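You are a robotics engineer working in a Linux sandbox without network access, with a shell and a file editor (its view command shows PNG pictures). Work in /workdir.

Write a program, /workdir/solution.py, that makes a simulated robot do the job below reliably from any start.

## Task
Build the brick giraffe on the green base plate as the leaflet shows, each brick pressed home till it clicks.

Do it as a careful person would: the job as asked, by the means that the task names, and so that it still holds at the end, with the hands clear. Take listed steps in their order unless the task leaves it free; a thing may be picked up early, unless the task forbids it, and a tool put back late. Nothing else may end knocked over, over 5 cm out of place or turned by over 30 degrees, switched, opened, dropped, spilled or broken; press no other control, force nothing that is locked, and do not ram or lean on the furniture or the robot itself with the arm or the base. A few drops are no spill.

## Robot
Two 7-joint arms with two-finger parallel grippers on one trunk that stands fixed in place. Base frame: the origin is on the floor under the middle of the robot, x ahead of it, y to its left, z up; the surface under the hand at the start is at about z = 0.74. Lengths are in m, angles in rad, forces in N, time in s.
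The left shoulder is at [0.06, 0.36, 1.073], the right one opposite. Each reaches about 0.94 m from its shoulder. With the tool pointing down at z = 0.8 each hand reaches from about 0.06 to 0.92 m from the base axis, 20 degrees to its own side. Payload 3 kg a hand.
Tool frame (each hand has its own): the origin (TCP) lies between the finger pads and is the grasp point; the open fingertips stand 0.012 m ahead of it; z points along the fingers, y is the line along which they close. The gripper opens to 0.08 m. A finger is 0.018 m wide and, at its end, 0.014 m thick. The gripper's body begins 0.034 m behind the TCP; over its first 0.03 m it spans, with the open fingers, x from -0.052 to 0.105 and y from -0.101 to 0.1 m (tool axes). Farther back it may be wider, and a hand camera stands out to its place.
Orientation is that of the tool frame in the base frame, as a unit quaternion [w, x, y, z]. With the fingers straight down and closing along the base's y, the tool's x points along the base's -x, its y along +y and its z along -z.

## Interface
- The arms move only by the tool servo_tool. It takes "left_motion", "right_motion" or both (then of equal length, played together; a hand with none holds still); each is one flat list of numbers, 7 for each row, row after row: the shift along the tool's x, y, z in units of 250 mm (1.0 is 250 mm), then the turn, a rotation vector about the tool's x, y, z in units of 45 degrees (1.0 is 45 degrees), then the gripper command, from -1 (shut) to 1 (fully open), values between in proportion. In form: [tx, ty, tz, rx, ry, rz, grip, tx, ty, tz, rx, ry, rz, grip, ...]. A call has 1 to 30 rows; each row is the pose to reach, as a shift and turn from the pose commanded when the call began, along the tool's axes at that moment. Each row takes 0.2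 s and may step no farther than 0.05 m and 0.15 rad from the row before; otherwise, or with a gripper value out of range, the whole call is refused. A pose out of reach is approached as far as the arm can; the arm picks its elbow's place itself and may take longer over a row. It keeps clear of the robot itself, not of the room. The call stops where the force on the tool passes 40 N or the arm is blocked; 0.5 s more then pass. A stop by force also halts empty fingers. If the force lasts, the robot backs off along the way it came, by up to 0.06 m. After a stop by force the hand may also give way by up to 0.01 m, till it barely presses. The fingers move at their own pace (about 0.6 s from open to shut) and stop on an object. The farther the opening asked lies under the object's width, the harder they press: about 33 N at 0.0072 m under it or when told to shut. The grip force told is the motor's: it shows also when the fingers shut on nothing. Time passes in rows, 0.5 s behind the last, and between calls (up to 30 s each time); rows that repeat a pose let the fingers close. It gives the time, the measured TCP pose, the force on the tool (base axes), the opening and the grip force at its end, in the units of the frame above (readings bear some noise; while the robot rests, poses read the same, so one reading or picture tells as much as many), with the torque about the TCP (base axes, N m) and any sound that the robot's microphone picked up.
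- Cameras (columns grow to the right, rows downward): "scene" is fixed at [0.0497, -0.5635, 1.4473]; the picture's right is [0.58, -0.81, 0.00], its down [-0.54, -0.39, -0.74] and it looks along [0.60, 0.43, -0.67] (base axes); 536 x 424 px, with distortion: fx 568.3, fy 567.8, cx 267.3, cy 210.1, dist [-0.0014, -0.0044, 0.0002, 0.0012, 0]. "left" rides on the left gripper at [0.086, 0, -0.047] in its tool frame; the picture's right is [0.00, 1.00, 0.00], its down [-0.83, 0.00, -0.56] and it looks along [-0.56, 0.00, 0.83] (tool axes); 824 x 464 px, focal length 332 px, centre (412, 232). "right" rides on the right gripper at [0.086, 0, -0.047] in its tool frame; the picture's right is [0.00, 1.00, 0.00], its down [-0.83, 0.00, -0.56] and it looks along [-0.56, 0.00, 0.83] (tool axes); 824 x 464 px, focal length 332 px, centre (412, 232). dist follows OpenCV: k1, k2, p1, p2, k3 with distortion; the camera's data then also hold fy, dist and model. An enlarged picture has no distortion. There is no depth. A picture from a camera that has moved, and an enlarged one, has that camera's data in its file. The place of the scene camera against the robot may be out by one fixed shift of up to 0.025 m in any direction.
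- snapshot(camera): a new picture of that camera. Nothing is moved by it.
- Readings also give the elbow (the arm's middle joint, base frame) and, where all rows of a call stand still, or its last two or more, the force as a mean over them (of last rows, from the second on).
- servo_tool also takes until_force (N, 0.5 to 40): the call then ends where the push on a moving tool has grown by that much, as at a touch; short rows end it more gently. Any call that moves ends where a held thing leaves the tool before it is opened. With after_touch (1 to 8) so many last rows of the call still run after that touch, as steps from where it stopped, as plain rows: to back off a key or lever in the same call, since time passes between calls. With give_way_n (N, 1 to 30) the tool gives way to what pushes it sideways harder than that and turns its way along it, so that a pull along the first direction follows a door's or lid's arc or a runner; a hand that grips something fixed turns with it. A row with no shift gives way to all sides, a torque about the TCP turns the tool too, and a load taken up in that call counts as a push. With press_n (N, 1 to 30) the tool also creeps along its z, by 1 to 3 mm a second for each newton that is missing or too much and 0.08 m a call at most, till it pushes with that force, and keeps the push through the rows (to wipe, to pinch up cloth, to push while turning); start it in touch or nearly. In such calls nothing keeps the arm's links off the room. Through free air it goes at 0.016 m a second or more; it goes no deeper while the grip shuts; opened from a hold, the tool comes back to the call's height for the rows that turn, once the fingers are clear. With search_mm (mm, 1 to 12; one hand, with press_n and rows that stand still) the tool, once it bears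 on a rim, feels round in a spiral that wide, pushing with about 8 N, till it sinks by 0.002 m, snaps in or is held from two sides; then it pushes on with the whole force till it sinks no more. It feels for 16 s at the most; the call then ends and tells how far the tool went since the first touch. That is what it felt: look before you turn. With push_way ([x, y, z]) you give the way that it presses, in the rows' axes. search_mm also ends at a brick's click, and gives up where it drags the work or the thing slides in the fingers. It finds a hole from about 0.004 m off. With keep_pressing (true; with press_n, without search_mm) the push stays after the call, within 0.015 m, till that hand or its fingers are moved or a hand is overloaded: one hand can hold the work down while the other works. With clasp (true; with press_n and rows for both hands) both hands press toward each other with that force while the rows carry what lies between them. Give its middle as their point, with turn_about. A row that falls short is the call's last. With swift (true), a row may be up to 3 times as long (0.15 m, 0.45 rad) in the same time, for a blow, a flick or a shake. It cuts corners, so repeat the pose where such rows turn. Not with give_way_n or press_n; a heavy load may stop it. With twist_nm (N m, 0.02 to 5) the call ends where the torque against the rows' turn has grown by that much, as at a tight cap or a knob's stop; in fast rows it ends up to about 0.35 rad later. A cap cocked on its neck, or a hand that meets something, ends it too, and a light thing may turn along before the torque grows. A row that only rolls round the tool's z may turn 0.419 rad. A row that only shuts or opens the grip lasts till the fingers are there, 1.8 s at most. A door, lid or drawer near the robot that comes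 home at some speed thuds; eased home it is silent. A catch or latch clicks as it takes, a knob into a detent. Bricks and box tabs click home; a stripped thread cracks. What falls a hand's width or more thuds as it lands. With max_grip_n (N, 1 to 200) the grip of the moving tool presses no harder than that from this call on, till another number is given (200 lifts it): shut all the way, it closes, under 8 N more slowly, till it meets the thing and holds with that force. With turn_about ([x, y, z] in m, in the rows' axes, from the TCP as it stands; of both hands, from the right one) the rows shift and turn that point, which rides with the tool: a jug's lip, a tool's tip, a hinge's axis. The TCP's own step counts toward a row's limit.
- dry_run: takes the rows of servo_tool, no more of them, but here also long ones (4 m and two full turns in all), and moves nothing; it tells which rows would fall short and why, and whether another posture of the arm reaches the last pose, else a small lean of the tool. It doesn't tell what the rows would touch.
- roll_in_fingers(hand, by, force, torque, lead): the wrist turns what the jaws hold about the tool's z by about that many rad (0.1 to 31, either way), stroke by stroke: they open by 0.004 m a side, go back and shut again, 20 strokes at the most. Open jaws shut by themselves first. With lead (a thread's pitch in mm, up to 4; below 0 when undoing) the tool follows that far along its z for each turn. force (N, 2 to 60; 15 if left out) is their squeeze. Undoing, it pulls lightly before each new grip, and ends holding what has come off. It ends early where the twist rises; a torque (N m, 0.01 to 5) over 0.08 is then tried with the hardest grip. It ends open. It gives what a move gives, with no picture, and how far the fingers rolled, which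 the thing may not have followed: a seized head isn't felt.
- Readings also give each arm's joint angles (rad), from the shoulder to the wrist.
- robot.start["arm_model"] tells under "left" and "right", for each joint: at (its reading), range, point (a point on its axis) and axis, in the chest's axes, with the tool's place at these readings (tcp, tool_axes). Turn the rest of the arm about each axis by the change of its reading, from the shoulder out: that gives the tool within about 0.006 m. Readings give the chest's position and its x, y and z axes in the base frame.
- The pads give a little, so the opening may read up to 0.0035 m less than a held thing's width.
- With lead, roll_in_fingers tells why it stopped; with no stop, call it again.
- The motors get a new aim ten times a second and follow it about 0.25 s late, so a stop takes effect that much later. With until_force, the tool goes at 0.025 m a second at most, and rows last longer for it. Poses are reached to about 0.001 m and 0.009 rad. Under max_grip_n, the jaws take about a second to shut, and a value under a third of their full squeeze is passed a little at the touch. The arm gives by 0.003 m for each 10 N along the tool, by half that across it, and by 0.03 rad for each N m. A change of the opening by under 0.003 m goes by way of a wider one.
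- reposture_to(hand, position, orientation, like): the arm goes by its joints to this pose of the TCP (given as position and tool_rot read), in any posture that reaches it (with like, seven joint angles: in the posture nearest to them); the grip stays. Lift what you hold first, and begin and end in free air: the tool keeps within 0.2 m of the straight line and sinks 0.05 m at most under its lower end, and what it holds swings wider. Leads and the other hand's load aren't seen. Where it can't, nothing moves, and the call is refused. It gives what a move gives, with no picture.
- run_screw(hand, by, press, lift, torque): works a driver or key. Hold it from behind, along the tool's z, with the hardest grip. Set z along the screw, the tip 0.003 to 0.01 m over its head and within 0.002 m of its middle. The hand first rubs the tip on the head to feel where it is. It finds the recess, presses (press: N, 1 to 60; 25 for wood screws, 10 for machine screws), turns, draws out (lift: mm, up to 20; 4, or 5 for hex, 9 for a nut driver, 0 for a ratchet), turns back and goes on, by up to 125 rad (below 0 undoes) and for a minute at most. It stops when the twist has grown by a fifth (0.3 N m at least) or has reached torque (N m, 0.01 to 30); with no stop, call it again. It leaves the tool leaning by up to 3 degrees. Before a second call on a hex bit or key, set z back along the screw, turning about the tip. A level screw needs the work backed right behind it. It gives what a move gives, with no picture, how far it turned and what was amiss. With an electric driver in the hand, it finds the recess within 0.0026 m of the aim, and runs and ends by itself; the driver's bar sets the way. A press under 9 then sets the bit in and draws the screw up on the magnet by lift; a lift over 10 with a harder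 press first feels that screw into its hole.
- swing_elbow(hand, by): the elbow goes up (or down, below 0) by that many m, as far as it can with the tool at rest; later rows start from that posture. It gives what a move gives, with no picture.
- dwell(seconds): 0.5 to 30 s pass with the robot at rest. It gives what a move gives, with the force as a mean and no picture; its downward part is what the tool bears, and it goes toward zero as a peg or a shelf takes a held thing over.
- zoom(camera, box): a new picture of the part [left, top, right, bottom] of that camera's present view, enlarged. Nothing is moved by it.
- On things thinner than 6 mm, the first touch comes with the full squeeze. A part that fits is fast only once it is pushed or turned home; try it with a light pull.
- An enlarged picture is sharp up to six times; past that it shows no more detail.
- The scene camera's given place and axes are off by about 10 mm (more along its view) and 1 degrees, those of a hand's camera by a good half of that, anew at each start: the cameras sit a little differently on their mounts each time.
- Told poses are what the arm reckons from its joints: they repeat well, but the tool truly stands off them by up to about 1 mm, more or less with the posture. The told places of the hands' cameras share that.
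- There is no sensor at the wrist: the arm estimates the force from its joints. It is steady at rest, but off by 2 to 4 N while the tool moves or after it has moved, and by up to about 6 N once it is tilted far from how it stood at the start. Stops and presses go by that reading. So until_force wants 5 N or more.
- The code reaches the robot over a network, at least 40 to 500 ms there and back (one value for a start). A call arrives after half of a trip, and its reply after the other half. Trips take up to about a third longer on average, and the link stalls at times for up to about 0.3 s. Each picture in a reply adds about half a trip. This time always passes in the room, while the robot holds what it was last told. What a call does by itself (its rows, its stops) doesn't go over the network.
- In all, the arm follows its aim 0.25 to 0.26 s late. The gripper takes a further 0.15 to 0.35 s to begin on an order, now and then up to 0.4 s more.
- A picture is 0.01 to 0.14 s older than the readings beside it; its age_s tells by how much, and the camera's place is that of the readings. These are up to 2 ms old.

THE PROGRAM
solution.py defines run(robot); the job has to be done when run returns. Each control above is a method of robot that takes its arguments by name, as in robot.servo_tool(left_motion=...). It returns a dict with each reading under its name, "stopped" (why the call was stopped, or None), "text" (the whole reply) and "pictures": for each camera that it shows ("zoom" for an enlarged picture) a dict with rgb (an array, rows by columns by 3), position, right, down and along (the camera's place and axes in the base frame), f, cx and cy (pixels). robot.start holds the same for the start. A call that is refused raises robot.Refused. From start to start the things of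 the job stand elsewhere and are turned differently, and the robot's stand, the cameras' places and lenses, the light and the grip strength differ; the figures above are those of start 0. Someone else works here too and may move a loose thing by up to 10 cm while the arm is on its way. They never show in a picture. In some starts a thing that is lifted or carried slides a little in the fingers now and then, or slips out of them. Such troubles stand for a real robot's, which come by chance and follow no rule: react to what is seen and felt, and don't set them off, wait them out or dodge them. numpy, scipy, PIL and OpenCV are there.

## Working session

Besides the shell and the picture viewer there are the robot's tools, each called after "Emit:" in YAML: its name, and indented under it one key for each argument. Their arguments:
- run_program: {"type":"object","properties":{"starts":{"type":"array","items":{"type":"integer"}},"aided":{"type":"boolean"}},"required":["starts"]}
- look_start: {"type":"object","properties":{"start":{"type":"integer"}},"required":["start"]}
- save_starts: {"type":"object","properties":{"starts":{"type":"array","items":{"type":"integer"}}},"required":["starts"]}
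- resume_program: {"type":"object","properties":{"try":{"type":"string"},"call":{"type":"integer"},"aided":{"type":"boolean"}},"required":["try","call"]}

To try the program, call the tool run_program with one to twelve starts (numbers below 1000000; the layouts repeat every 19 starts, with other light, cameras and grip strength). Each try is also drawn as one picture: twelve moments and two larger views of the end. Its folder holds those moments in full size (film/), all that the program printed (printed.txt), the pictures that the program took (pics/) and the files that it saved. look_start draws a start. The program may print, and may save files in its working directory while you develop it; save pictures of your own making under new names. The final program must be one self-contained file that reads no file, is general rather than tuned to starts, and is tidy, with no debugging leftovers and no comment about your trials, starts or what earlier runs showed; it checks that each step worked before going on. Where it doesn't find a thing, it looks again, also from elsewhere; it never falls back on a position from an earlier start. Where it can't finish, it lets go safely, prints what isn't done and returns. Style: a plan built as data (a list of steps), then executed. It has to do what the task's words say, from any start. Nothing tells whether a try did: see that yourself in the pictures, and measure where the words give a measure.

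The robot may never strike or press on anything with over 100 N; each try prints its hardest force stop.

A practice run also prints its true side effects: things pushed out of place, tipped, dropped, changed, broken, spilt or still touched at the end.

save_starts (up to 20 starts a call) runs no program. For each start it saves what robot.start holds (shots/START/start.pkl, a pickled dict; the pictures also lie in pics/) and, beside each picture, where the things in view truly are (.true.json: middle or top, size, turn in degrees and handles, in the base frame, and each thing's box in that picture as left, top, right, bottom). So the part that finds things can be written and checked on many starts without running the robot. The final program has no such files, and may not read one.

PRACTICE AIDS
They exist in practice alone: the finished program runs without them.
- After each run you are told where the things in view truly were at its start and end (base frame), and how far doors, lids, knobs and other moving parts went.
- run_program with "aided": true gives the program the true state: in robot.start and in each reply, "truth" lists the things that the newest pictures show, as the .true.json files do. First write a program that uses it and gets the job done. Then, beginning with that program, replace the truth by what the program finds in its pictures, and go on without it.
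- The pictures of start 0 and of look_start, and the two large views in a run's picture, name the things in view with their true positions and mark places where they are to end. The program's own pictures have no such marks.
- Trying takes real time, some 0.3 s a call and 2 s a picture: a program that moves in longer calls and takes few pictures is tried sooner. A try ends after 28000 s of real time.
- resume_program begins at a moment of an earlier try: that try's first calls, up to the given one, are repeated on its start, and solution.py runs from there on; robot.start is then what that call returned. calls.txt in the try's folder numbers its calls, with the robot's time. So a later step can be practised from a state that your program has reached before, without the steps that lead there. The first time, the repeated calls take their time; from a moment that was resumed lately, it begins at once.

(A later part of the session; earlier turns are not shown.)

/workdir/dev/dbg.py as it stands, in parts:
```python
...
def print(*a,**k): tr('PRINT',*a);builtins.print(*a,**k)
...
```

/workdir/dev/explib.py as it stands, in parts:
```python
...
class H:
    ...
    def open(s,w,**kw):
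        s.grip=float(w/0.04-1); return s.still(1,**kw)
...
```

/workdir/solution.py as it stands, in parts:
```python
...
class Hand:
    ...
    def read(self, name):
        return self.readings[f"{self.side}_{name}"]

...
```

Emit:
run_program:
  starts: [116,117,118,119,120,121,122,123,124,125,126,127]

```text
start 116: the program ran to its end; ended at 604 s after 282 calls; force stops 0; side effects: none; picture: runs/030_start116/film.png
truly, at the start (base frame, m): green base plate middle [0.607, -0.148, 0.754], turned 91.0 degrees; black two-by-two brick middle [0.557, -0.271, 0.761], turned 128.0 degrees; black two-by-two brick middle [0.729, -0.476, 0.761], turned 48.0 degrees; light green two-by-two brick middle [0.572, -0.338, 0.761], turned -163.0 degrees; yellow two-by-two brick middle [0.495, -0.44, 0.761], turned -33.0 degrees; yellow two-by-two brick middle [0.593, -0.487, 0.761], turned -175.0 degrees; yellow two-by-two brick middle [0.553, 0.155, 0.761], turned -155.0 degrees; yellow two-by-two brick middle [0.72, -0.258, 0.761], turned -70.0 degrees; yellow two-by-six brick middle [0.505, 0.309, 0.752], turned 52.0 degrees; yellow two-by-two sloped brick middle [0.648, 0.159, 0.761], turned -13.0 degrees; brown two-by-two brick middle [0.493, -0.244, 0.761], turned -56.0 degrees; yellow two-by-two brick middle [0.493, -0.075, 0.761], turned -40.0 degrees; yellow two-by-two sloped brick middle [0.722, -0.032, 0.761], turned -42.0 degrees; brown two-by-two brick middle [0.722, -0.331, 0.761], turned 133.0 degrees; yellow two-by-two brick middle [0.723, 0.226, 0.761], turned -77.0 degrees; brown two-by-two brick middle [0.643, 0.013, 0.761], turned -61.0 degrees
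truly, at the end (base frame, m): green base plate middle [0.608, -0.148, 0.754], turned 90.0 degrees; black two-by-two brick middle [0.608, -0.1, 0.767], turned 90.0 degrees; black two-by-two brick middle [0.608, -0.164, 0.767], turned 90.0 degrees; light green two-by-two brick middle [0.577, -0.212, 0.767], turned -180.0 degrees; yellow two-by-two brick middle [0.608, -0.164, 0.806], turned 0.0 degrees; yellow two-by-two brick middle [0.608, -0.164, 0.786], turned -180.0 degrees; yellow two-by-two brick middle [0.608, -0.164, 0.844], turned -180.0 degrees; yellow two-by-two brick middle [0.608, -0.1, 0.786], turned -90.0 degrees; yellow two-by-six brick middle [0.608, -0.132, 0.825], turned 90.0 degrees; yellow two-by-two sloped brick middle [0.607, -0.1, 0.844], turned 90.0 degrees; brown two-by-two brick middle [0.607, -0.164, 0.902], turned -90.0 degrees; yellow two-by-two brick middle [0.608, -0.1, 0.805], turned 0.0 degrees; yellow two-by-two sloped brick middle [0.608, -0.132, 0.863], turned 90.0 degrees; brown two-by-two brick middle [0.608, -0.164, 0.863], turned 90.0 degrees; yellow two-by-two brick middle [0.608, -0.164, 0.882], turned -90.0 degrees; brown two-by-two brick middle [0.608, -0.132, 0.844], turned -90.0 degrees
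20 of 20 bricks are built in
real 1140 sim 603.9

start 117: the program ran to its end; ended at 623 s after 283 calls; force stops 0; side effects: none; picture: runs/030_start117/film.png
truly, at the start (base frame, m): green base plate middle [0.611, -0.053, 0.754], turned -130.0 degrees; black two-by-two brick middle [0.646, -0.214, 0.761], turned 7.0 degrees; black two-by-two brick middle [0.642, -0.365, 0.761], turned -144.0 degrees; light green two-by-two brick middle [0.602, -0.265, 0.761], turned -114.0 degrees; yellow two-by-two brick middle [0.577, -0.339, 0.761], turned -117.0 degrees; yellow two-by-two brick middle [0.78, -0.417, 0.761], turned 170.0 degrees; yellow two-by-two brick middle [0.579, 0.099, 0.761], turned 167.0 degrees; yellow two-by-two brick middle [0.703, -0.324, 0.761], turned -109.0 degrees; yellow two-by-six brick middle [0.811, 0.361, 0.752], turned -132.0 degrees; yellow two-by-two sloped brick middle [0.589, 0.369, 0.752], turned -18.0 degrees; brown two-by-two brick middle [0.689, 0.183, 0.761], turned 93.0 degrees; yellow two-by-two brick middle [0.695, 0.359, 0.752], turned 58.0 degrees; yellow two-by-two sloped brick middle [0.604, 0.233, 0.761], turned -77.0 degrees; brown two-by-two brick middle [0.491, -0.207, 0.752], turned -150.0 degrees; yellow two-by-two brick middle [0.755, 0.095, 0.761], turned -178.0 degrees; brown two-by-two brick middle [0.757, 0.144, 0.761], turned 79.0 degrees
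truly, at the end (base frame, m): green base plate middle [0.616, -0.052, 0.754], turned -131.0 degrees; black two-by-two brick middle [0.584, -0.088, 0.767], turned 49.0 degrees; black two-by-two brick middle [0.626, -0.04, 0.767], turned -131.0 degrees; light green two-by-two brick middle [0.682, -0.025, 0.767], turned -131.0 degrees; yellow two-by-two brick middle [0.584, -0.088, 0.786], turned -131.0 degrees; yellow two-by-two brick middle [0.626, -0.04, 0.921], turned -131.0 degrees; yellow two-by-two brick middle [0.584, -0.088, 0.805], turned 139.0 degrees; yellow two-by-two brick middle [0.626, -0.04, 0.786], turned -131.0 degrees; yellow two-by-six brick middle [0.605, -0.064, 0.825], turned -131.0 degrees; yellow two-by-two sloped brick middle [0.605, -0.064, 0.863], turned -131.0 degrees; brown two-by-two brick middle [0.605, -0.064, 0.844], turned 49.0 degrees; yellow two-by-two brick middle [0.626, -0.04, 0.844], turned 49.0 degrees; yellow two-by-two sloped brick middle [0.584, -0.088, 0.844], turned -131.0 degrees; brown two-by-two brick middle [0.626, -0.04, 0.902], turned -41.0 degrees; yellow two-by-two brick middle [0.626, -0.04, 0.805], turned 139.0 degrees; brown two-by-two brick middle [0.626, -0.04, 0.863], turned 49.0 degrees
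20 of 20 bricks are built in
real 1131 sim 622.6

start 118: the program ran to its end; ended at 866 s after 382 calls; force stops 1, the hardest at 40 N; side effects: none; picture: runs/030_start118/film.png
truly, at the start (base frame, m): green base plate middle [0.482, 0.045, 0.754], turned -151.0 degrees; black two-by-two brick middle [0.632, 0.157, 0.761], turned -43.0 degrees; black two-by-two brick middle [0.423, -0.17, 0.761], turned -143.0 degrees; light green two-by-two brick middle [0.611, 0.02, 0.761], turned -75.0 degrees; yellow two-by-two brick middle [0.393, -0.294, 0.761], turned -135.0 degrees; yellow two-by-two brick middle [0.634, -0.17, 0.761], turned -77.0 degrees; yellow two-by-two brick middle [0.432, 0.182, 0.761], turned 7.0 degrees; yellow two-by-two brick middle [0.463, -0.294, 0.761], turned -171.0 degrees; yellow two-by-six brick middle [0.509, 0.411, 0.761], turned -170.0 degrees; yellow two-by-two sloped brick middle [0.471, 0.297, 0.761], turned -142.0 degrees; brown two-by-two brick middle [0.549, 0.169, 0.761], turned -36.0 degrees; yellow two-by-two brick middle [0.566, 0.308, 0.761], turned -82.0 degrees; yellow two-by-two sloped brick middle [0.61, 0.493, 0.752], turned 54.0 degrees; brown two-by-two brick middle [0.599, -0.28, 0.761], turned -34.0 degrees; yellow two-by-two brick middle [0.501, 0.518, 0.752], turned 122.0 degrees; brown two-by-two brick middle [0.658, 0.423, 0.761], turned -117.0 degrees
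truly, at the end (base frame, m): green base plate middle [0.482, 0.047, 0.754], turned -152.0 degrees; black two-by-two brick middle [0.468, 0.039, 0.767], turned -62.0 degrees; black two-by-two brick middle [0.525, 0.07, 0.767], turned -152.0 degrees; light green two-by-two brick middle [0.411, 0.045, 0.767], turned -62.0 degrees; yellow two-by-two brick middle [0.469, 0.039, 0.921], turned -152.0 degrees; yellow two-by-two brick middle [0.468, 0.039, 0.844], turned -62.0 degrees; yellow two-by-two brick middle [0.525, 0.07, 0.786], turned 28.0 degrees; yellow two-by-two brick middle [0.469, 0.039, 0.882], turned -152.0 degrees; yellow two-by-six brick middle [0.497, 0.054, 0.825], turned 28.0 degrees; yellow two-by-two sloped brick middle [0.497, 0.054, 0.863], turned 28.0 degrees; brown two-by-two brick middle [0.497, 0.054, 0.844], turned -62.0 degrees; yellow two-by-two brick middle [0.468, 0.039, 0.786], turned -62.0 degrees; yellow two-by-two sloped brick middle [0.525, 0.069, 0.844], turned 28.0 degrees; brown two-by-two brick middle [0.469, 0.039, 0.902], turned -62.0 degrees; yellow two-by-two brick middle [0.525, 0.069, 0.806], turned 118.0 degrees; brown two-by-two brick middle [0.468, 0.039, 0.863], turned -152.0 degrees
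20 of 20 bricks are built in
real 1677 sim 865.9

start 119: the program ran to its end; ended at 1065 s after 399 calls; force stops 0; side effects: none; picture: runs/030_start119/film.png
truly, at the start (base frame, m): green base plate middle [0.708, -0.137, 0.754], turned 91.0 degrees; black two-by-two brick middle [0.734, -0.349, 0.761], turned -66.0 degrees; black two-by-two brick middle [0.829, -0.118, 0.761], turned 21.0 degrees; light green two-by-two brick middle [0.801, -0.307, 0.761], turned -43.0 degrees; yellow two-by-two brick middle [0.59, -0.421, 0.761], turned 103.0 degrees; yellow two-by-two brick middle [0.808, -0.198, 0.761], turned 84.0 degrees; yellow two-by-two brick middle [0.819, 0.044, 0.761], turned 35.0 degrees; yellow two-by-two brick middle [0.84, -0.043, 0.761], turned -11.0 degrees; yellow two-by-six brick middle [0.692, 0.15, 0.761], turned 84.0 degrees; yellow two-by-two sloped brick middle [0.739, 0.361, 0.752], turned -85.0 degrees; brown two-by-two brick middle [0.605, -0.096, 0.761], turned -26.0 degrees; yellow two-by-two brick middle [0.855, 0.208, 0.761], turned 169.0 degrees; yellow two-by-two sloped brick middle [0.815, 0.391, 0.752], turned 7.0 degrees; brown two-by-two brick middle [0.766, -0.462, 0.761], turned -71.0 degrees; yellow two-by-two brick middle [0.678, 0.237, 0.761], turned 98.0 degrees; brown two-by-two brick middle [0.788, 0.14, 0.761], turned -5.0 degrees
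truly, at the end (base frame, m): green base plate middle [0.709, -0.136, 0.754], turned 91.0 degrees; black two-by-two brick middle [0.709, -0.184, 0.767], turned -89.0 degrees; black two-by-two brick middle [0.709, -0.12, 0.767], turned 0.0 degrees; light green two-by-two brick middle [0.74, -0.072, 0.767], turned -89.0 degrees; yellow two-by-two brick middle [0.709, -0.12, 0.786], turned 90.0 degrees; yellow two-by-two brick middle [0.709, -0.184, 0.786], turned 91.0 degrees; yellow two-by-two brick middle [0.709, -0.12, 0.806], turned 1.0 degrees; yellow two-by-two brick middle [0.709, -0.184, 0.805], turned -89.0 degrees; yellow two-by-six brick middle [0.709, -0.152, 0.825], turned -89.0 degrees; yellow two-by-two sloped brick middle [0.709, -0.184, 0.844], turned -90.0 degrees; brown two-by-two brick middle [0.709, -0.152, 0.844], turned 91.0 degrees; yellow two-by-two brick middle [0.708, -0.12, 0.844], turned -179.0 degrees; yellow two-by-two sloped brick middle [0.709, -0.152, 0.863], turned -89.0 degrees; brown two-by-two brick middle [0.708, -0.12, 0.863], turned -89.0 degrees; yellow two-by-two brick middle [0.708, -0.12, 0.882], turned 91.0 degrees; brown two-by-two brick middle [0.708, -0.12, 0.902], turned -179.0 degrees
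  trouble: the brick slipped out of the fingers
20 of 20 bricks are built in
real 1770 sim 1065.0

start 120: the program ran to its end; ended at 700 s after 348 calls; force stops 0; side effects: none; picture: runs/030_start120/film.png
truly, at the start (base frame, m): green base plate middle [0.485, -0.111, 0.754], turned 5.0 degrees; black two-by-two brick middle [0.638, -0.201, 0.761], turned 149.0 degrees; black two-by-two brick middle [0.406, -0.395, 0.761], turned -46.0 degrees; light green two-by-two brick middle [0.627, -0.143, 0.761], turned 168.0 degrees; yellow two-by-two brick middle [0.555, -0.399, 0.761], turned -50.0 degrees; yellow two-by-two brick middle [0.615, -0.064, 0.761], turned 131.0 degrees; yellow two-by-two brick middle [0.429, 0.308, 0.761], turned 98.0 degrees; yellow two-by-two brick middle [0.52, -0.335, 0.761], turned -84.0 degrees; yellow two-by-six brick middle [0.641, 0.049, 0.761], turned -72.0 degrees; yellow two-by-two sloped brick middle [0.458, 0.423, 0.752], turned 10.0 degrees; brown two-by-two brick middle [0.467, 0.107, 0.761], turned 3.0 degrees; yellow two-by-two brick middle [0.476, 0.203, 0.761], turned -47.0 degrees; yellow two-by-two sloped brick middle [0.643, 0.312, 0.761], turned 31.0 degrees; brown two-by-two brick middle [0.456, -0.347, 0.761], turned 63.0 degrees; yellow two-by-two brick middle [0.627, 0.251, 0.761], turned 160.0 degrees; brown two-by-two brick middle [0.653, 0.184, 0.761], turned 4.0 degrees
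truly, at the end (base frame, m): green base plate middle [0.477, -0.104, 0.754], turned 3.0 degrees; black two-by-two brick middle [0.525, -0.102, 0.767], turned -177.0 degrees; black two-by-two brick middle [0.461, -0.105, 0.767], turned -87.0 degrees; light green two-by-two brick middle [0.411, -0.076, 0.767], turned -177.0 degrees; yellow two-by-two brick middle [0.525, -0.102, 0.806], turned -87.0 degrees; yellow two-by-two brick middle [0.525, -0.102, 0.786], turned 93.0 degrees; yellow two-by-two brick middle [0.461, -0.105, 0.921], turned 93.0 degrees; yellow two-by-two brick middle [0.461, -0.105, 0.786], turned -87.0 degrees; yellow two-by-six brick middle [0.493, -0.103, 0.825], turned -177.0 degrees; yellow two-by-two sloped brick middle [0.493, -0.103, 0.863], turned 3.0 degrees; brown two-by-two brick middle [0.493, -0.103, 0.844], turned 3.0 degrees; yellow two-by-two brick middle [0.461, -0.105, 0.805], turned -87.0 degrees; yellow two-by-two sloped brick middle [0.525, -0.102, 0.844], turned 3.0 degrees; brown two-by-two brick middle [0.461, -0.105, 0.901], turned 93.0 degrees; yellow two-by-two brick middle [0.461, -0.105, 0.882], turned -177.0 degrees; brown two-by-two brick middle [0.461, -0.105, 0.863], turned 3.0 degrees
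20 of 20 bricks are built in
real 1383 sim 699.6

start 121: the program ran to its end; ended at 674 s after 293 calls; force stops 0; side effects: none; picture: runs/030_start121/film.png
truly, at the start (base frame, m): green base plate middle [0.607, -0.098, 0.754], turned 91.0 degrees; black two-by-two brick middle [0.635, -0.257, 0.761], turned 171.0 degrees; black two-by-two brick middle [0.707, -0.379, 0.761], turned -78.0 degrees; light green two-by-two brick middle [0.599, -0.459, 0.761], turned -133.0 degrees; yellow two-by-two brick middle [0.699, -0.083, 0.761], turned 119.0 degrees; yellow two-by-two brick middle [0.549, -0.386, 0.761], turned -100.0 degrees; yellow two-by-two brick middle [0.557, 0.364, 0.752], turned 75.0 degrees; yellow two-by-two brick middle [0.54, -0.448, 0.761], turned -110.0 degrees; yellow two-by-six brick middle [0.73, 0.156, 0.761], turned -121.0 degrees; yellow two-by-two sloped brick middle [0.755, -0.042, 0.761], turned -168.0 degrees; brown two-by-two brick middle [0.546, 0.081, 0.761], turned 98.0 degrees; yellow two-by-two brick middle [0.498, 0.374, 0.752], turned -175.0 degrees; yellow two-by-two sloped brick middle [0.545, 0.03, 0.761], turned -178.0 degrees; brown two-by-two brick middle [0.5, -0.167, 0.761], turned -134.0 degrees; yellow two-by-two brick middle [0.698, 0.029, 0.761], turned 84.0 degrees; brown two-by-two brick middle [0.64, 0.37, 0.752], turned -137.0 degrees
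truly, at the end (base frame, m): green base plate middle [0.612, -0.101, 0.754], turned 90.0 degrees; black two-by-two brick middle [0.612, -0.149, 0.767], turned 180.0 degrees; black two-by-two brick middle [0.612, -0.085, 0.767], turned -90.0 degrees; light green two-by-two brick middle [0.644, -0.037, 0.767], turned -90.0 degrees; yellow two-by-two brick middle [0.612, -0.149, 0.786], turned 90.0 degrees; yellow two-by-two brick middle [0.612, -0.085, 0.805], turned -90.0 degrees; yellow two-by-two brick middle [0.611, -0.085, 0.882], turned 0.0 degrees; yellow two-by-two brick middle [0.612, -0.149, 0.805], turned -90.0 degrees; yellow two-by-six brick middle [0.612, -0.117, 0.825], turned -90.0 degrees; yellow two-by-two sloped brick middle [0.611, -0.149, 0.844], turned -90.0 degrees; brown two-by-two brick middle [0.611, -0.085, 0.863], turned 90.0 degrees; yellow two-by-two brick middle [0.611, -0.085, 0.921], turned 180.0 degrees; yellow two-by-two sloped brick middle [0.611, -0.117, 0.863], turned -90.0 degrees; brown two-by-two brick middle [0.611, -0.117, 0.844], turned -90.0 degrees; yellow two-by-two brick middle [0.612, -0.085, 0.786], turned 90.0 degrees; brown two-by-two brick middle [0.611, -0.085, 0.902], turned 180.0 degrees
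20 of 20 bricks are built in
real 1251 sim 674.3

start 122: the program ran to its end; ended at 835 s after 373 calls; force stops 0; side effects: none; picture: runs/030_start122/film.png
truly, at the start (base frame, m): green base plate middle [0.607, -0.098, 0.754], turned 91.0 degrees; black two-by-two brick middle [0.625, -0.382, 0.761], turned 30.0 degrees; black two-by-two brick middle [0.723, -0.411, 0.761], turned 5.0 degrees; light green two-by-two brick middle [0.654, -0.314, 0.761], turned 88.0 degrees; yellow two-by-two brick middle [0.495, -0.1, 0.761], turned -21.0 degrees; yellow two-by-two brick middle [0.648, -0.241, 0.761], turned -100.0 degrees; yellow two-by-two brick middle [0.512, -0.005, 0.761], turned 73.0 degrees; yellow two-by-two brick middle [0.724, -0.151, 0.761], turned -38.0 degrees; yellow two-by-six brick middle [0.508, 0.18, 0.761], turned -80.0 degrees; yellow two-by-two sloped brick middle [0.634, 0.06, 0.761], turned 168.0 degrees; brown two-by-two brick middle [0.441, 0.026, 0.752], turned -175.0 degrees; yellow two-by-two brick middle [0.526, 0.092, 0.761], turned -151.0 degrees; yellow two-by-two sloped brick middle [0.805, 0.257, 0.752], turned -109.0 degrees; brown two-by-two brick middle [0.544, -0.355, 0.761], turned 76.0 degrees; yellow two-by-two brick middle [0.728, 0.346, 0.752], turned 45.0 degrees; brown two-by-two brick middle [0.535, 0.39, 0.752], turned 95.0 degrees
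truly, at the end (base frame, m): green base plate middle [0.61, -0.101, 0.754], turned 91.0 degrees; black two-by-two brick middle [0.609, -0.053, 0.767], turned 1.0 degrees; black two-by-two brick middle [0.61, -0.117, 0.767], turned 1.0 degrees; light green two-by-two brick middle [0.579, -0.166, 0.767], turned 91.0 degrees; yellow two-by-two brick middle [0.609, -0.053, 0.806], turned 1.0 degrees; yellow two-by-two brick middle [0.61, -0.117, 0.806], turned -89.0 degrees; yellow two-by-two brick middle [0.609, -0.053, 0.786], turned 91.0 degrees; yellow two-by-two brick middle [0.61, -0.117, 0.786], turned -89.0 degrees; yellow two-by-six brick middle [0.609, -0.085, 0.825], turned 91.0 degrees; yellow two-by-two sloped brick middle [0.609, -0.053, 0.844], turned 91.0 degrees; brown two-by-two brick middle [0.609, -0.085, 0.844], turned -89.0 degrees; yellow two-by-two brick middle [0.61, -0.117, 0.844], turned -179.0 degrees; yellow two-by-two sloped brick middle [0.609, -0.085, 0.863], turned 91.0 degrees; brown two-by-two brick middle [0.61, -0.117, 0.863], turned 91.0 degrees; yellow two-by-two brick middle [0.61, -0.117, 0.921], turned 1.0 degrees; brown two-by-two brick middle [0.61, -0.117, 0.902], turned 91.0 degrees
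20 of 20 bricks are built in
real 1577 sim 835.1

start 123: the program ran to its end; ended at 711 s after 307 calls; force stops 0; side effects: none; picture: runs/030_start123/film.png
truly, at the start (base frame, m): green base plate middle [0.557, -0.048, 0.754], turned 91.0 degrees; black two-by-two brick middle [0.563, -0.167, 0.761], turned -28.0 degrees; black two-by-two brick middle [0.475, -0.166, 0.761], turned -150.0 degrees; light green two-by-two brick middle [0.468, -0.107, 0.761], turned -135.0 degrees; yellow two-by-two brick middle [0.644, -0.356, 0.761], turned 30.0 degrees; yellow two-by-two brick middle [0.66, -0.018, 0.761], turned -83.0 degrees; yellow two-by-two brick middle [0.417, 0.401, 0.752], turned -21.0 degrees; yellow two-by-two brick middle [0.392, -0.309, 0.752], turned 61.0 degrees; yellow two-by-six brick middle [0.469, 0.258, 0.761], turned 116.0 degrees; yellow two-by-two sloped brick middle [0.654, 0.152, 0.761], turned -178.0 degrees; brown two-by-two brick middle [0.552, 0.328, 0.761], turned -1.0 degrees; yellow two-by-two brick middle [0.389, 0.341, 0.752], turned -177.0 degrees; yellow two-by-two sloped brick middle [0.557, 0.407, 0.752], turned 67.0 degrees; brown two-by-two brick middle [0.698, -0.247, 0.761], turned 7.0 degrees; yellow two-by-two brick middle [0.494, 0.409, 0.752], turned 73.0 degrees; brown two-by-two brick middle [0.486, 0.113, 0.761], turned -172.0 degrees
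truly, at the end (base frame, m): green base plate middle [0.556, -0.045, 0.754], turned 92.0 degrees; black two-by-two brick middle [0.556, -0.061, 0.767], turned 2.0 degrees; black two-by-two brick middle [0.554, 0.003, 0.767], turned -178.0 degrees; light green two-by-two brick middle [0.525, -0.109, 0.767], turned -178.0 degrees; yellow two-by-two brick middle [0.556, -0.061, 0.805], turned 1.0 degrees; yellow two-by-two brick middle [0.554, 0.003, 0.786], turned -89.0 degrees; yellow two-by-two brick middle [0.554, 0.003, 0.805], turned 1.0 degrees; yellow two-by-two brick middle [0.556, -0.061, 0.921], turned 91.0 degrees; yellow two-by-six brick middle [0.555, -0.029, 0.825], turned 91.0 degrees; yellow two-by-two sloped brick middle [0.554, 0.003, 0.844], turned 91.0 degrees; brown two-by-two brick middle [0.556, -0.061, 0.863], turned 1.0 degrees; yellow two-by-two brick middle [0.556, -0.061, 0.844], turned -179.0 degrees; yellow two-by-two sloped brick middle [0.555, -0.029, 0.863], turned 91.0 degrees; brown two-by-two brick middle [0.556, -0.061, 0.902], turned 1.0 degrees; yellow two-by-two brick middle [0.556, -0.061, 0.786], turned 2.0 degrees; yellow two-by-three brick middle [0.556, -0.069, 0.94], turned 91.0 degrees
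  trouble: the brick slipped out of the fingers
  trouble: the brick slipped out of the fingers
20 of 20 bricks are built in
real 1275 sim 710.5

start 124: the program ran to its end; ended at 666 s after 310 calls; force stops 1, the hardest at 40 N; side effects: none; picture: runs/030_start124/film.png
truly, at the start (base frame, m): green base plate middle [0.417, -0.102, 0.754], turned 68.0 degrees; black two-by-two brick middle [0.528, -0.071, 0.761], turned -27.0 degrees; black two-by-two brick middle [0.578, -0.302, 0.761], turned 31.0 degrees; light green two-by-two brick middle [0.349, -0.407, 0.761], turned 96.0 degrees; yellow two-by-two brick middle [0.556, -0.459, 0.761], turned 179.0 degrees; yellow two-by-two brick middle [0.49, -0.305, 0.761], turned 6.0 degrees; yellow two-by-two brick middle [0.357, 0.03, 0.761], turned 120.0 degrees; yellow two-by-two brick middle [0.542, -0.229, 0.761], turned -93.0 degrees; yellow two-by-six brick middle [0.352, 0.244, 0.761], turned -69.0 degrees; yellow two-by-two sloped brick middle [0.446, 0.079, 0.761], turned 170.0 degrees; brown two-by-two brick middle [0.653, 0.277, 0.752], turned 84.0 degrees; yellow two-by-two brick middle [0.522, 0.246, 0.761], turned 50.0 degrees; yellow two-by-two sloped brick middle [0.367, 0.095, 0.761], turned 51.0 degrees; brown two-by-two brick middle [0.41, -0.418, 0.761], turned -69.0 degrees; yellow two-by-two brick middle [0.581, 0.093, 0.761], turned 164.0 degrees; brown two-by-two brick middle [0.478, 0.025, 0.761], turned -71.0 degrees
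truly, at the end (base frame, m): green base plate middle [0.418, -0.102, 0.754], turned 69.0 degrees; black two-by-two brick middle [0.4, -0.146, 0.767], turned -21.0 degrees; black two-by-two brick middle [0.423, -0.087, 0.767], turned 69.0 degrees; light green two-by-two brick middle [0.471, -0.054, 0.767], turned -111.0 degrees; yellow two-by-two brick middle [0.424, -0.087, 0.805], turned 159.0 degrees; yellow two-by-two brick middle [0.4, -0.146, 0.805], turned -22.0 degrees; yellow two-by-two brick middle [0.424, -0.087, 0.786], turned 159.0 degrees; yellow two-by-two brick middle [0.4, -0.146, 0.786], turned -111.0 degrees; yellow two-by-six brick middle [0.412, -0.116, 0.825], turned -111.0 degrees; yellow two-by-two sloped brick middle [0.4, -0.146, 0.844], turned -111.0 degrees; brown two-by-two brick middle [0.423, -0.087, 0.902], turned 69.0 degrees; yellow two-by-two brick middle [0.423, -0.087, 0.882], turned 69.0 degrees; yellow two-by-two sloped brick middle [0.412, -0.117, 0.863], turned -111.0 degrees; brown two-by-two brick middle [0.423, -0.087, 0.863], turned -21.0 degrees; yellow two-by-two brick middle [0.423, -0.087, 0.844], turned 159.0 degrees; brown two-by-two brick middle [0.412, -0.116, 0.844], turned -111.0 degrees
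20 of 20 bricks are built in
real 1205 sim 665.5

start 125: the program ran to its end; ended at 735 s after 285 calls; force stops 0; side effects: none; picture: runs/030_start125/film.png
truly, at the start (base frame, m): green base plate middle [0.442, -0.176, 0.754], turned 12.0 degrees; black two-by-two brick middle [0.42, -0.512, 0.761], turned -66.0 degrees; black two-by-two brick middle [0.306, -0.486, 0.761], turned 88.0 degrees; light green two-by-two brick middle [0.363, -0.448, 0.761], turned -87.0 degrees; yellow two-by-two brick middle [0.357, -0.317, 0.761], turned 150.0 degrees; yellow two-by-two brick middle [0.284, -0.431, 0.761], turned 63.0 degrees; yellow two-by-two brick middle [0.376, -0.025, 0.761], turned 27.0 degrees; yellow two-by-two brick middle [0.469, -0.484, 0.761], turned -179.0 degrees; yellow two-by-six brick middle [0.357, 0.174, 0.761], turned -91.0 degrees; yellow two-by-two sloped brick middle [0.511, 0.075, 0.761], turned -133.0 degrees; brown two-by-two brick middle [0.294, 0.101, 0.761], turned 67.0 degrees; yellow two-by-two brick middle [0.605, 0.2, 0.752], turned 53.0 degrees; yellow two-by-two sloped brick middle [0.415, 0.123, 0.761], turned -175.0 degrees; brown two-by-two brick middle [0.488, -0.309, 0.761], turned 41.0 degrees; yellow two-by-two brick middle [0.453, -0.001, 0.761], turned -73.0 degrees; brown two-by-two brick middle [0.497, 0.215, 0.761], turned 51.0 degrees
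truly, at the end (base frame, m): green base plate middle [0.443, -0.177, 0.754], turned 12.0 degrees; black two-by-two brick middle [0.396, -0.187, 0.767], turned -78.0 degrees; black two-by-two brick middle [0.459, -0.173, 0.767], turned -168.0 degrees; light green two-by-two brick middle [0.512, -0.194, 0.767], turned -78.0 degrees; yellow two-by-two brick middle [0.459, -0.173, 0.882], turned -168.0 degrees; yellow two-by-two brick middle [0.458, -0.172, 0.921], turned -168.0 degrees; yellow two-by-two brick middle [0.396, -0.187, 0.786], turned 12.0 degrees; yellow two-by-two brick middle [0.396, -0.187, 0.805], turned -168.0 degrees; yellow two-by-six brick middle [0.427, -0.18, 0.825], turned -168.0 degrees; yellow two-by-two sloped brick middle [0.427, -0.18, 0.863], turned -168.0 degrees; brown two-by-two brick middle [0.459, -0.173, 0.863], turned 12.0 degrees; yellow two-by-two brick middle [0.459, -0.173, 0.805], turned 12.0 degrees; yellow two-by-two sloped brick middle [0.396, -0.187, 0.844], turned -168.0 degrees; brown two-by-two brick middle [0.427, -0.18, 0.844], turned 12.0 degrees; yellow two-by-two brick middle [0.459, -0.173, 0.786], turned -78.0 degrees; brown two-by-two brick middle [0.458, -0.173, 0.901], turned 12.0 degrees
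20 of 20 bricks are built in
real 1291 sim 734.9

start 126: the program ran to its end; ended at 828 s after 376 calls; force stops 0; side effects: none; picture: runs/030_start126/film.png
truly, at the start (base frame, m): green base plate middle [0.707, -0.148, 0.754], turned 91.0 degrees; black two-by-two brick middle [0.838, -0.433, 0.761], turned -1.0 degrees; black two-by-two brick middle [0.616, -0.491, 0.761], turned 56.0 degrees; light green two-by-two brick middle [0.837, -0.292, 0.761], turned 22.0 degrees; yellow two-by-two brick middle [0.541, -0.498, 0.752], turned 37.0 degrees; yellow two-by-two brick middle [0.829, -0.219, 0.761], turned 139.0 degrees; yellow two-by-two brick middle [0.718, -0.024, 0.761], turned -6.0 degrees; yellow two-by-two brick middle [0.606, -0.401, 0.761], turned 42.0 degrees; yellow two-by-six brick middle [0.748, 0.323, 0.752], turned 41.0 degrees; yellow two-by-two sloped brick middle [0.543, 0.201, 0.752], turned 80.0 degrees; brown two-by-two brick middle [0.803, 0.128, 0.761], turned 95.0 degrees; yellow two-by-two brick middle [0.856, -0.105, 0.761], turned -115.0 degrees; yellow two-by-two sloped brick middle [0.839, 0.019, 0.761], turned -29.0 degrees; brown two-by-two brick middle [0.829, -0.372, 0.761], turned 139.0 degrees; yellow two-by-two brick middle [0.679, 0.22, 0.761], turned 138.0 degrees; brown two-by-two brick middle [0.622, -0.091, 0.761], turned 136.0 degrees
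truly, at the end (base frame, m): green base plate middle [0.706, -0.151, 0.754], turned 92.0 degrees; black two-by-two brick middle [0.706, -0.135, 0.767], turned 2.0 degrees; black two-by-two brick middle [0.708, -0.199, 0.767], turned 92.0 degrees; light green two-by-two brick middle [0.737, -0.086, 0.767], turned 2.0 degrees; yellow two-by-two brick middle [0.705, -0.135, 0.882], turned 91.0 degrees; yellow two-by-two brick middle [0.706, -0.135, 0.786], turned 91.0 degrees; yellow two-by-two brick middle [0.708, -0.199, 0.786], turned 2.0 degrees; yellow two-by-two brick middle [0.708, -0.199, 0.806], turned 2.0 degrees; yellow two-by-six brick middle [0.707, -0.167, 0.825], turned -88.0 degrees; yellow two-by-two sloped brick middle [0.706, -0.167, 0.863], turned -88.0 degrees; brown two-by-two brick middle [0.705, -0.135, 0.902], turned 92.0 degrees; yellow two-by-two brick middle [0.706, -0.135, 0.805], turned -89.0 degrees; yellow two-by-two sloped brick middle [0.707, -0.199, 0.844], turned -89.0 degrees; brown two-by-two brick middle [0.705, -0.135, 0.863], turned -179.0 degrees; yellow two-by-two brick middle [0.706, -0.135, 0.844], turned -88.0 degrees; brown two-by-two brick middle [0.706, -0.167, 0.844], turned -89.0 degrees
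20 of 20 bricks are built in
real 1472 sim 827.8

start 127: the program ran to its end; ended at 771 s after 301 calls; force stops 0; side effects: none; picture: runs/030_start127/film.png
truly, at the start (base frame, m): green base plate middle [0.575, -0.077, 0.754], turned -162.0 degrees; black two-by-two brick middle [0.522, -0.359, 0.761], turned 2.0 degrees; black two-by-two brick middle [0.616, -0.208, 0.761], turned -121.0 degrees; light green two-by-two brick middle [0.458, -0.272, 0.761], turned 162.0 degrees; yellow two-by-two brick middle [0.56, -0.246, 0.761], turned -23.0 degrees; yellow two-by-two brick middle [0.447, -0.028, 0.761], turned -176.0 degrees; yellow two-by-two brick middle [0.392, 0.192, 0.761], turned 156.0 degrees; yellow two-by-two brick middle [0.389, -0.089, 0.761], turned 168.0 degrees; yellow two-by-six brick middle [0.594, 0.296, 0.761], turned -86.0 degrees; yellow two-by-two sloped brick middle [0.354, 0.375, 0.752], turned 47.0 degrees; brown two-by-two brick middle [0.449, 0.267, 0.761], turned -23.0 degrees; yellow two-by-two brick middle [0.494, 0.1, 0.761], turned -6.0 degrees; yellow two-by-two sloped brick middle [0.77, 0.246, 0.752], turned 60.0 degrees; brown two-by-two brick middle [0.341, -0.384, 0.752], turned 48.0 degrees; yellow two-by-two brick middle [0.549, 0.15, 0.761], turned -164.0 degrees; brown two-by-two brick middle [0.612, 0.146, 0.761], turned -20.0 degrees
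truly, at the end (base frame, m): green base plate middle [0.576, -0.079, 0.754], turned -162.0 degrees; black two-by-two brick middle [0.56, -0.084, 0.767], turned 18.0 degrees; black two-by-two brick middle [0.621, -0.064, 0.767], turned -162.0 degrees; light green two-by-two brick middle [0.505, -0.069, 0.767], turned -162.0 degrees; yellow two-by-two brick middle [0.56, -0.084, 0.786], turned 18.0 degrees; yellow two-by-two brick middle [0.621, -0.064, 0.786], turned -162.0 degrees; yellow two-by-two brick middle [0.56, -0.084, 0.882], turned 108.0 degrees; yellow two-by-two brick middle [0.56, -0.084, 0.805], turned -162.0 degrees; yellow two-by-six brick middle [0.591, -0.074, 0.825], turned -162.0 degrees; yellow two-by-two sloped brick middle [0.591, -0.074, 0.863], turned 18.0 degrees; brown two-by-two brick middle [0.56, -0.084, 0.863], turned 18.0 degrees; yellow two-by-two brick middle [0.621, -0.064, 0.806], turned 18.0 degrees; yellow two-by-two sloped brick middle [0.621, -0.064, 0.844], turned 18.0 degrees; brown two-by-two brick middle [0.56, -0.084, 0.901], turned -72.0 degrees; yellow two-by-two brick middle [0.56, -0.084, 0.844], turned -162.0 degrees; brown two-by-two brick middle [0.591, -0.074, 0.844], turned -72.0 degrees
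20 of 20 bricks are built in
real 1322 sim 770.5
```

```bash
cd /workdir; python3 - <<'E'
import glob,re,collections
for pat in ('025','028','030'):
    C=collections.Counter();ev=[]
    for r in sorted(glob.glob(f'runs/{pat}*/trace.txt')):
        step=0;n=collections.Counter()
        for l in open(r):
            if '========' in l: step=int(l.split('======== ')[1].split()[0])
            if '-> set_on' in l:
                g='horn' if step>=18 else 'brick';C[g]+=1;C[g+' miss']+='False' in l;n[step]+=1
            if 'caught True' in l or ('HEARD' in l and 'pop' in l): ev.append((r[9:-10],step,l.split()[-1]))
        ev+=[(r[9:-10],s,f'{k} tries') for s,k in n.items() if k>3]
    print(pat,dict(C),ev)
E
grep -h -B3 -A2 "STOP" runs/030_start118/trace.txt runs/030_start124/trace.txt | grep -B2 -A2 "press_n.*STOP" | cut -c1-150
```

```text
025 {'brick': 225, 'brick miss': 10, 'horn': 39, 'horn miss': 15} [('start82', 18, '4 tries'), ('start84', 19, '8 tries'), ('start87', 11, 'True')]
028 {'brick': 231, 'brick miss': 14, 'horn': 44, 'horn miss': 20} [('start107', 18, '8 tries'), ('start108', 16, '4 tries'), ('start109', 19, '8 tries'), ('start111', 16, '4 tries')]
030 {'brick': 231, 'brick miss': 15, 'horn': 40, 'horn miss': 16} [('start118', 18, '4 tries'), ('start118', 19, '4 tries'), ('start120', 11, '5 tries'), ('start122', 18, '8 tries')]
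  172.0     play l 6 {'until_force': 6} [409.6  40.9 776.9] h-61.3 tilt0.3 err [-0.4  0.5  5.3] F [ 0.2 -1.1  0.6] op 0.0308 g 32.3 STOP stopped in ro
  172.0   -> lower rel [ 0.1 -0.1  3.8] r[-0.3  0.  -0.1]
  173.3     play l 8 {'press_n': 20} [409.9  41.4 772.7] h-61.3 tilt0.3 err [ 0.3  0.5 -4.2] F [-0.3 -0.3  1.2] op 0.0311 g 31.7 STOP stopped in row 3
  173.3   -> set_on True rel [-0.4 -0.4 -0.4] r[-0.3  0.  -0.1]
  173.3 press_home 
```

```bash
cd /workdir; cat dev/mk.sh; dev/mk.sh final; wc solution.py; awk 'length>120' solution.py | wc -l; python -c "import ast;ast.parse(open('solution.py').read())"; grep -n "open(\|pickle\|print(\|import " solution.py; python -m pyflakes solution.py 2>&1 | head
```

```text
#!/bin/bash
cd /workdir
if [ "$1" = final ]; then cat dev/src/*.py > solution.py; else cat dev/src/*.py dev/dbg.py $1 > solution.py; fi
python3 -c "import ast;ast.parse(open('solution.py').read())" && wc -l solution.py
1910 solution.py
 1910 11364 94457 solution.py
0
7:import contextlib
8:import copy
9:import functools
10:from collections import Counter, namedtuple
11:from itertools import islice, product
13:import cv2
14:import numpy as np
15:from scipy.optimize import least_squares
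16:from scipy.spatial import ConvexHull, cKDTree
17:from scipy.spatial.transform import Rotation
1894:            print(f"  trouble: {trouble}")
1907:        print(f"perhaps not done: {builder.loose_joints()} of the joints were not heard to click home")
1909:        print(f"not done: leaflet step {step.number}, {step.colour} {step.kind}")
1910:    print(f"{done} of {len(PLAN)} bricks are built in")
python3.13: No module named pyflakes
```

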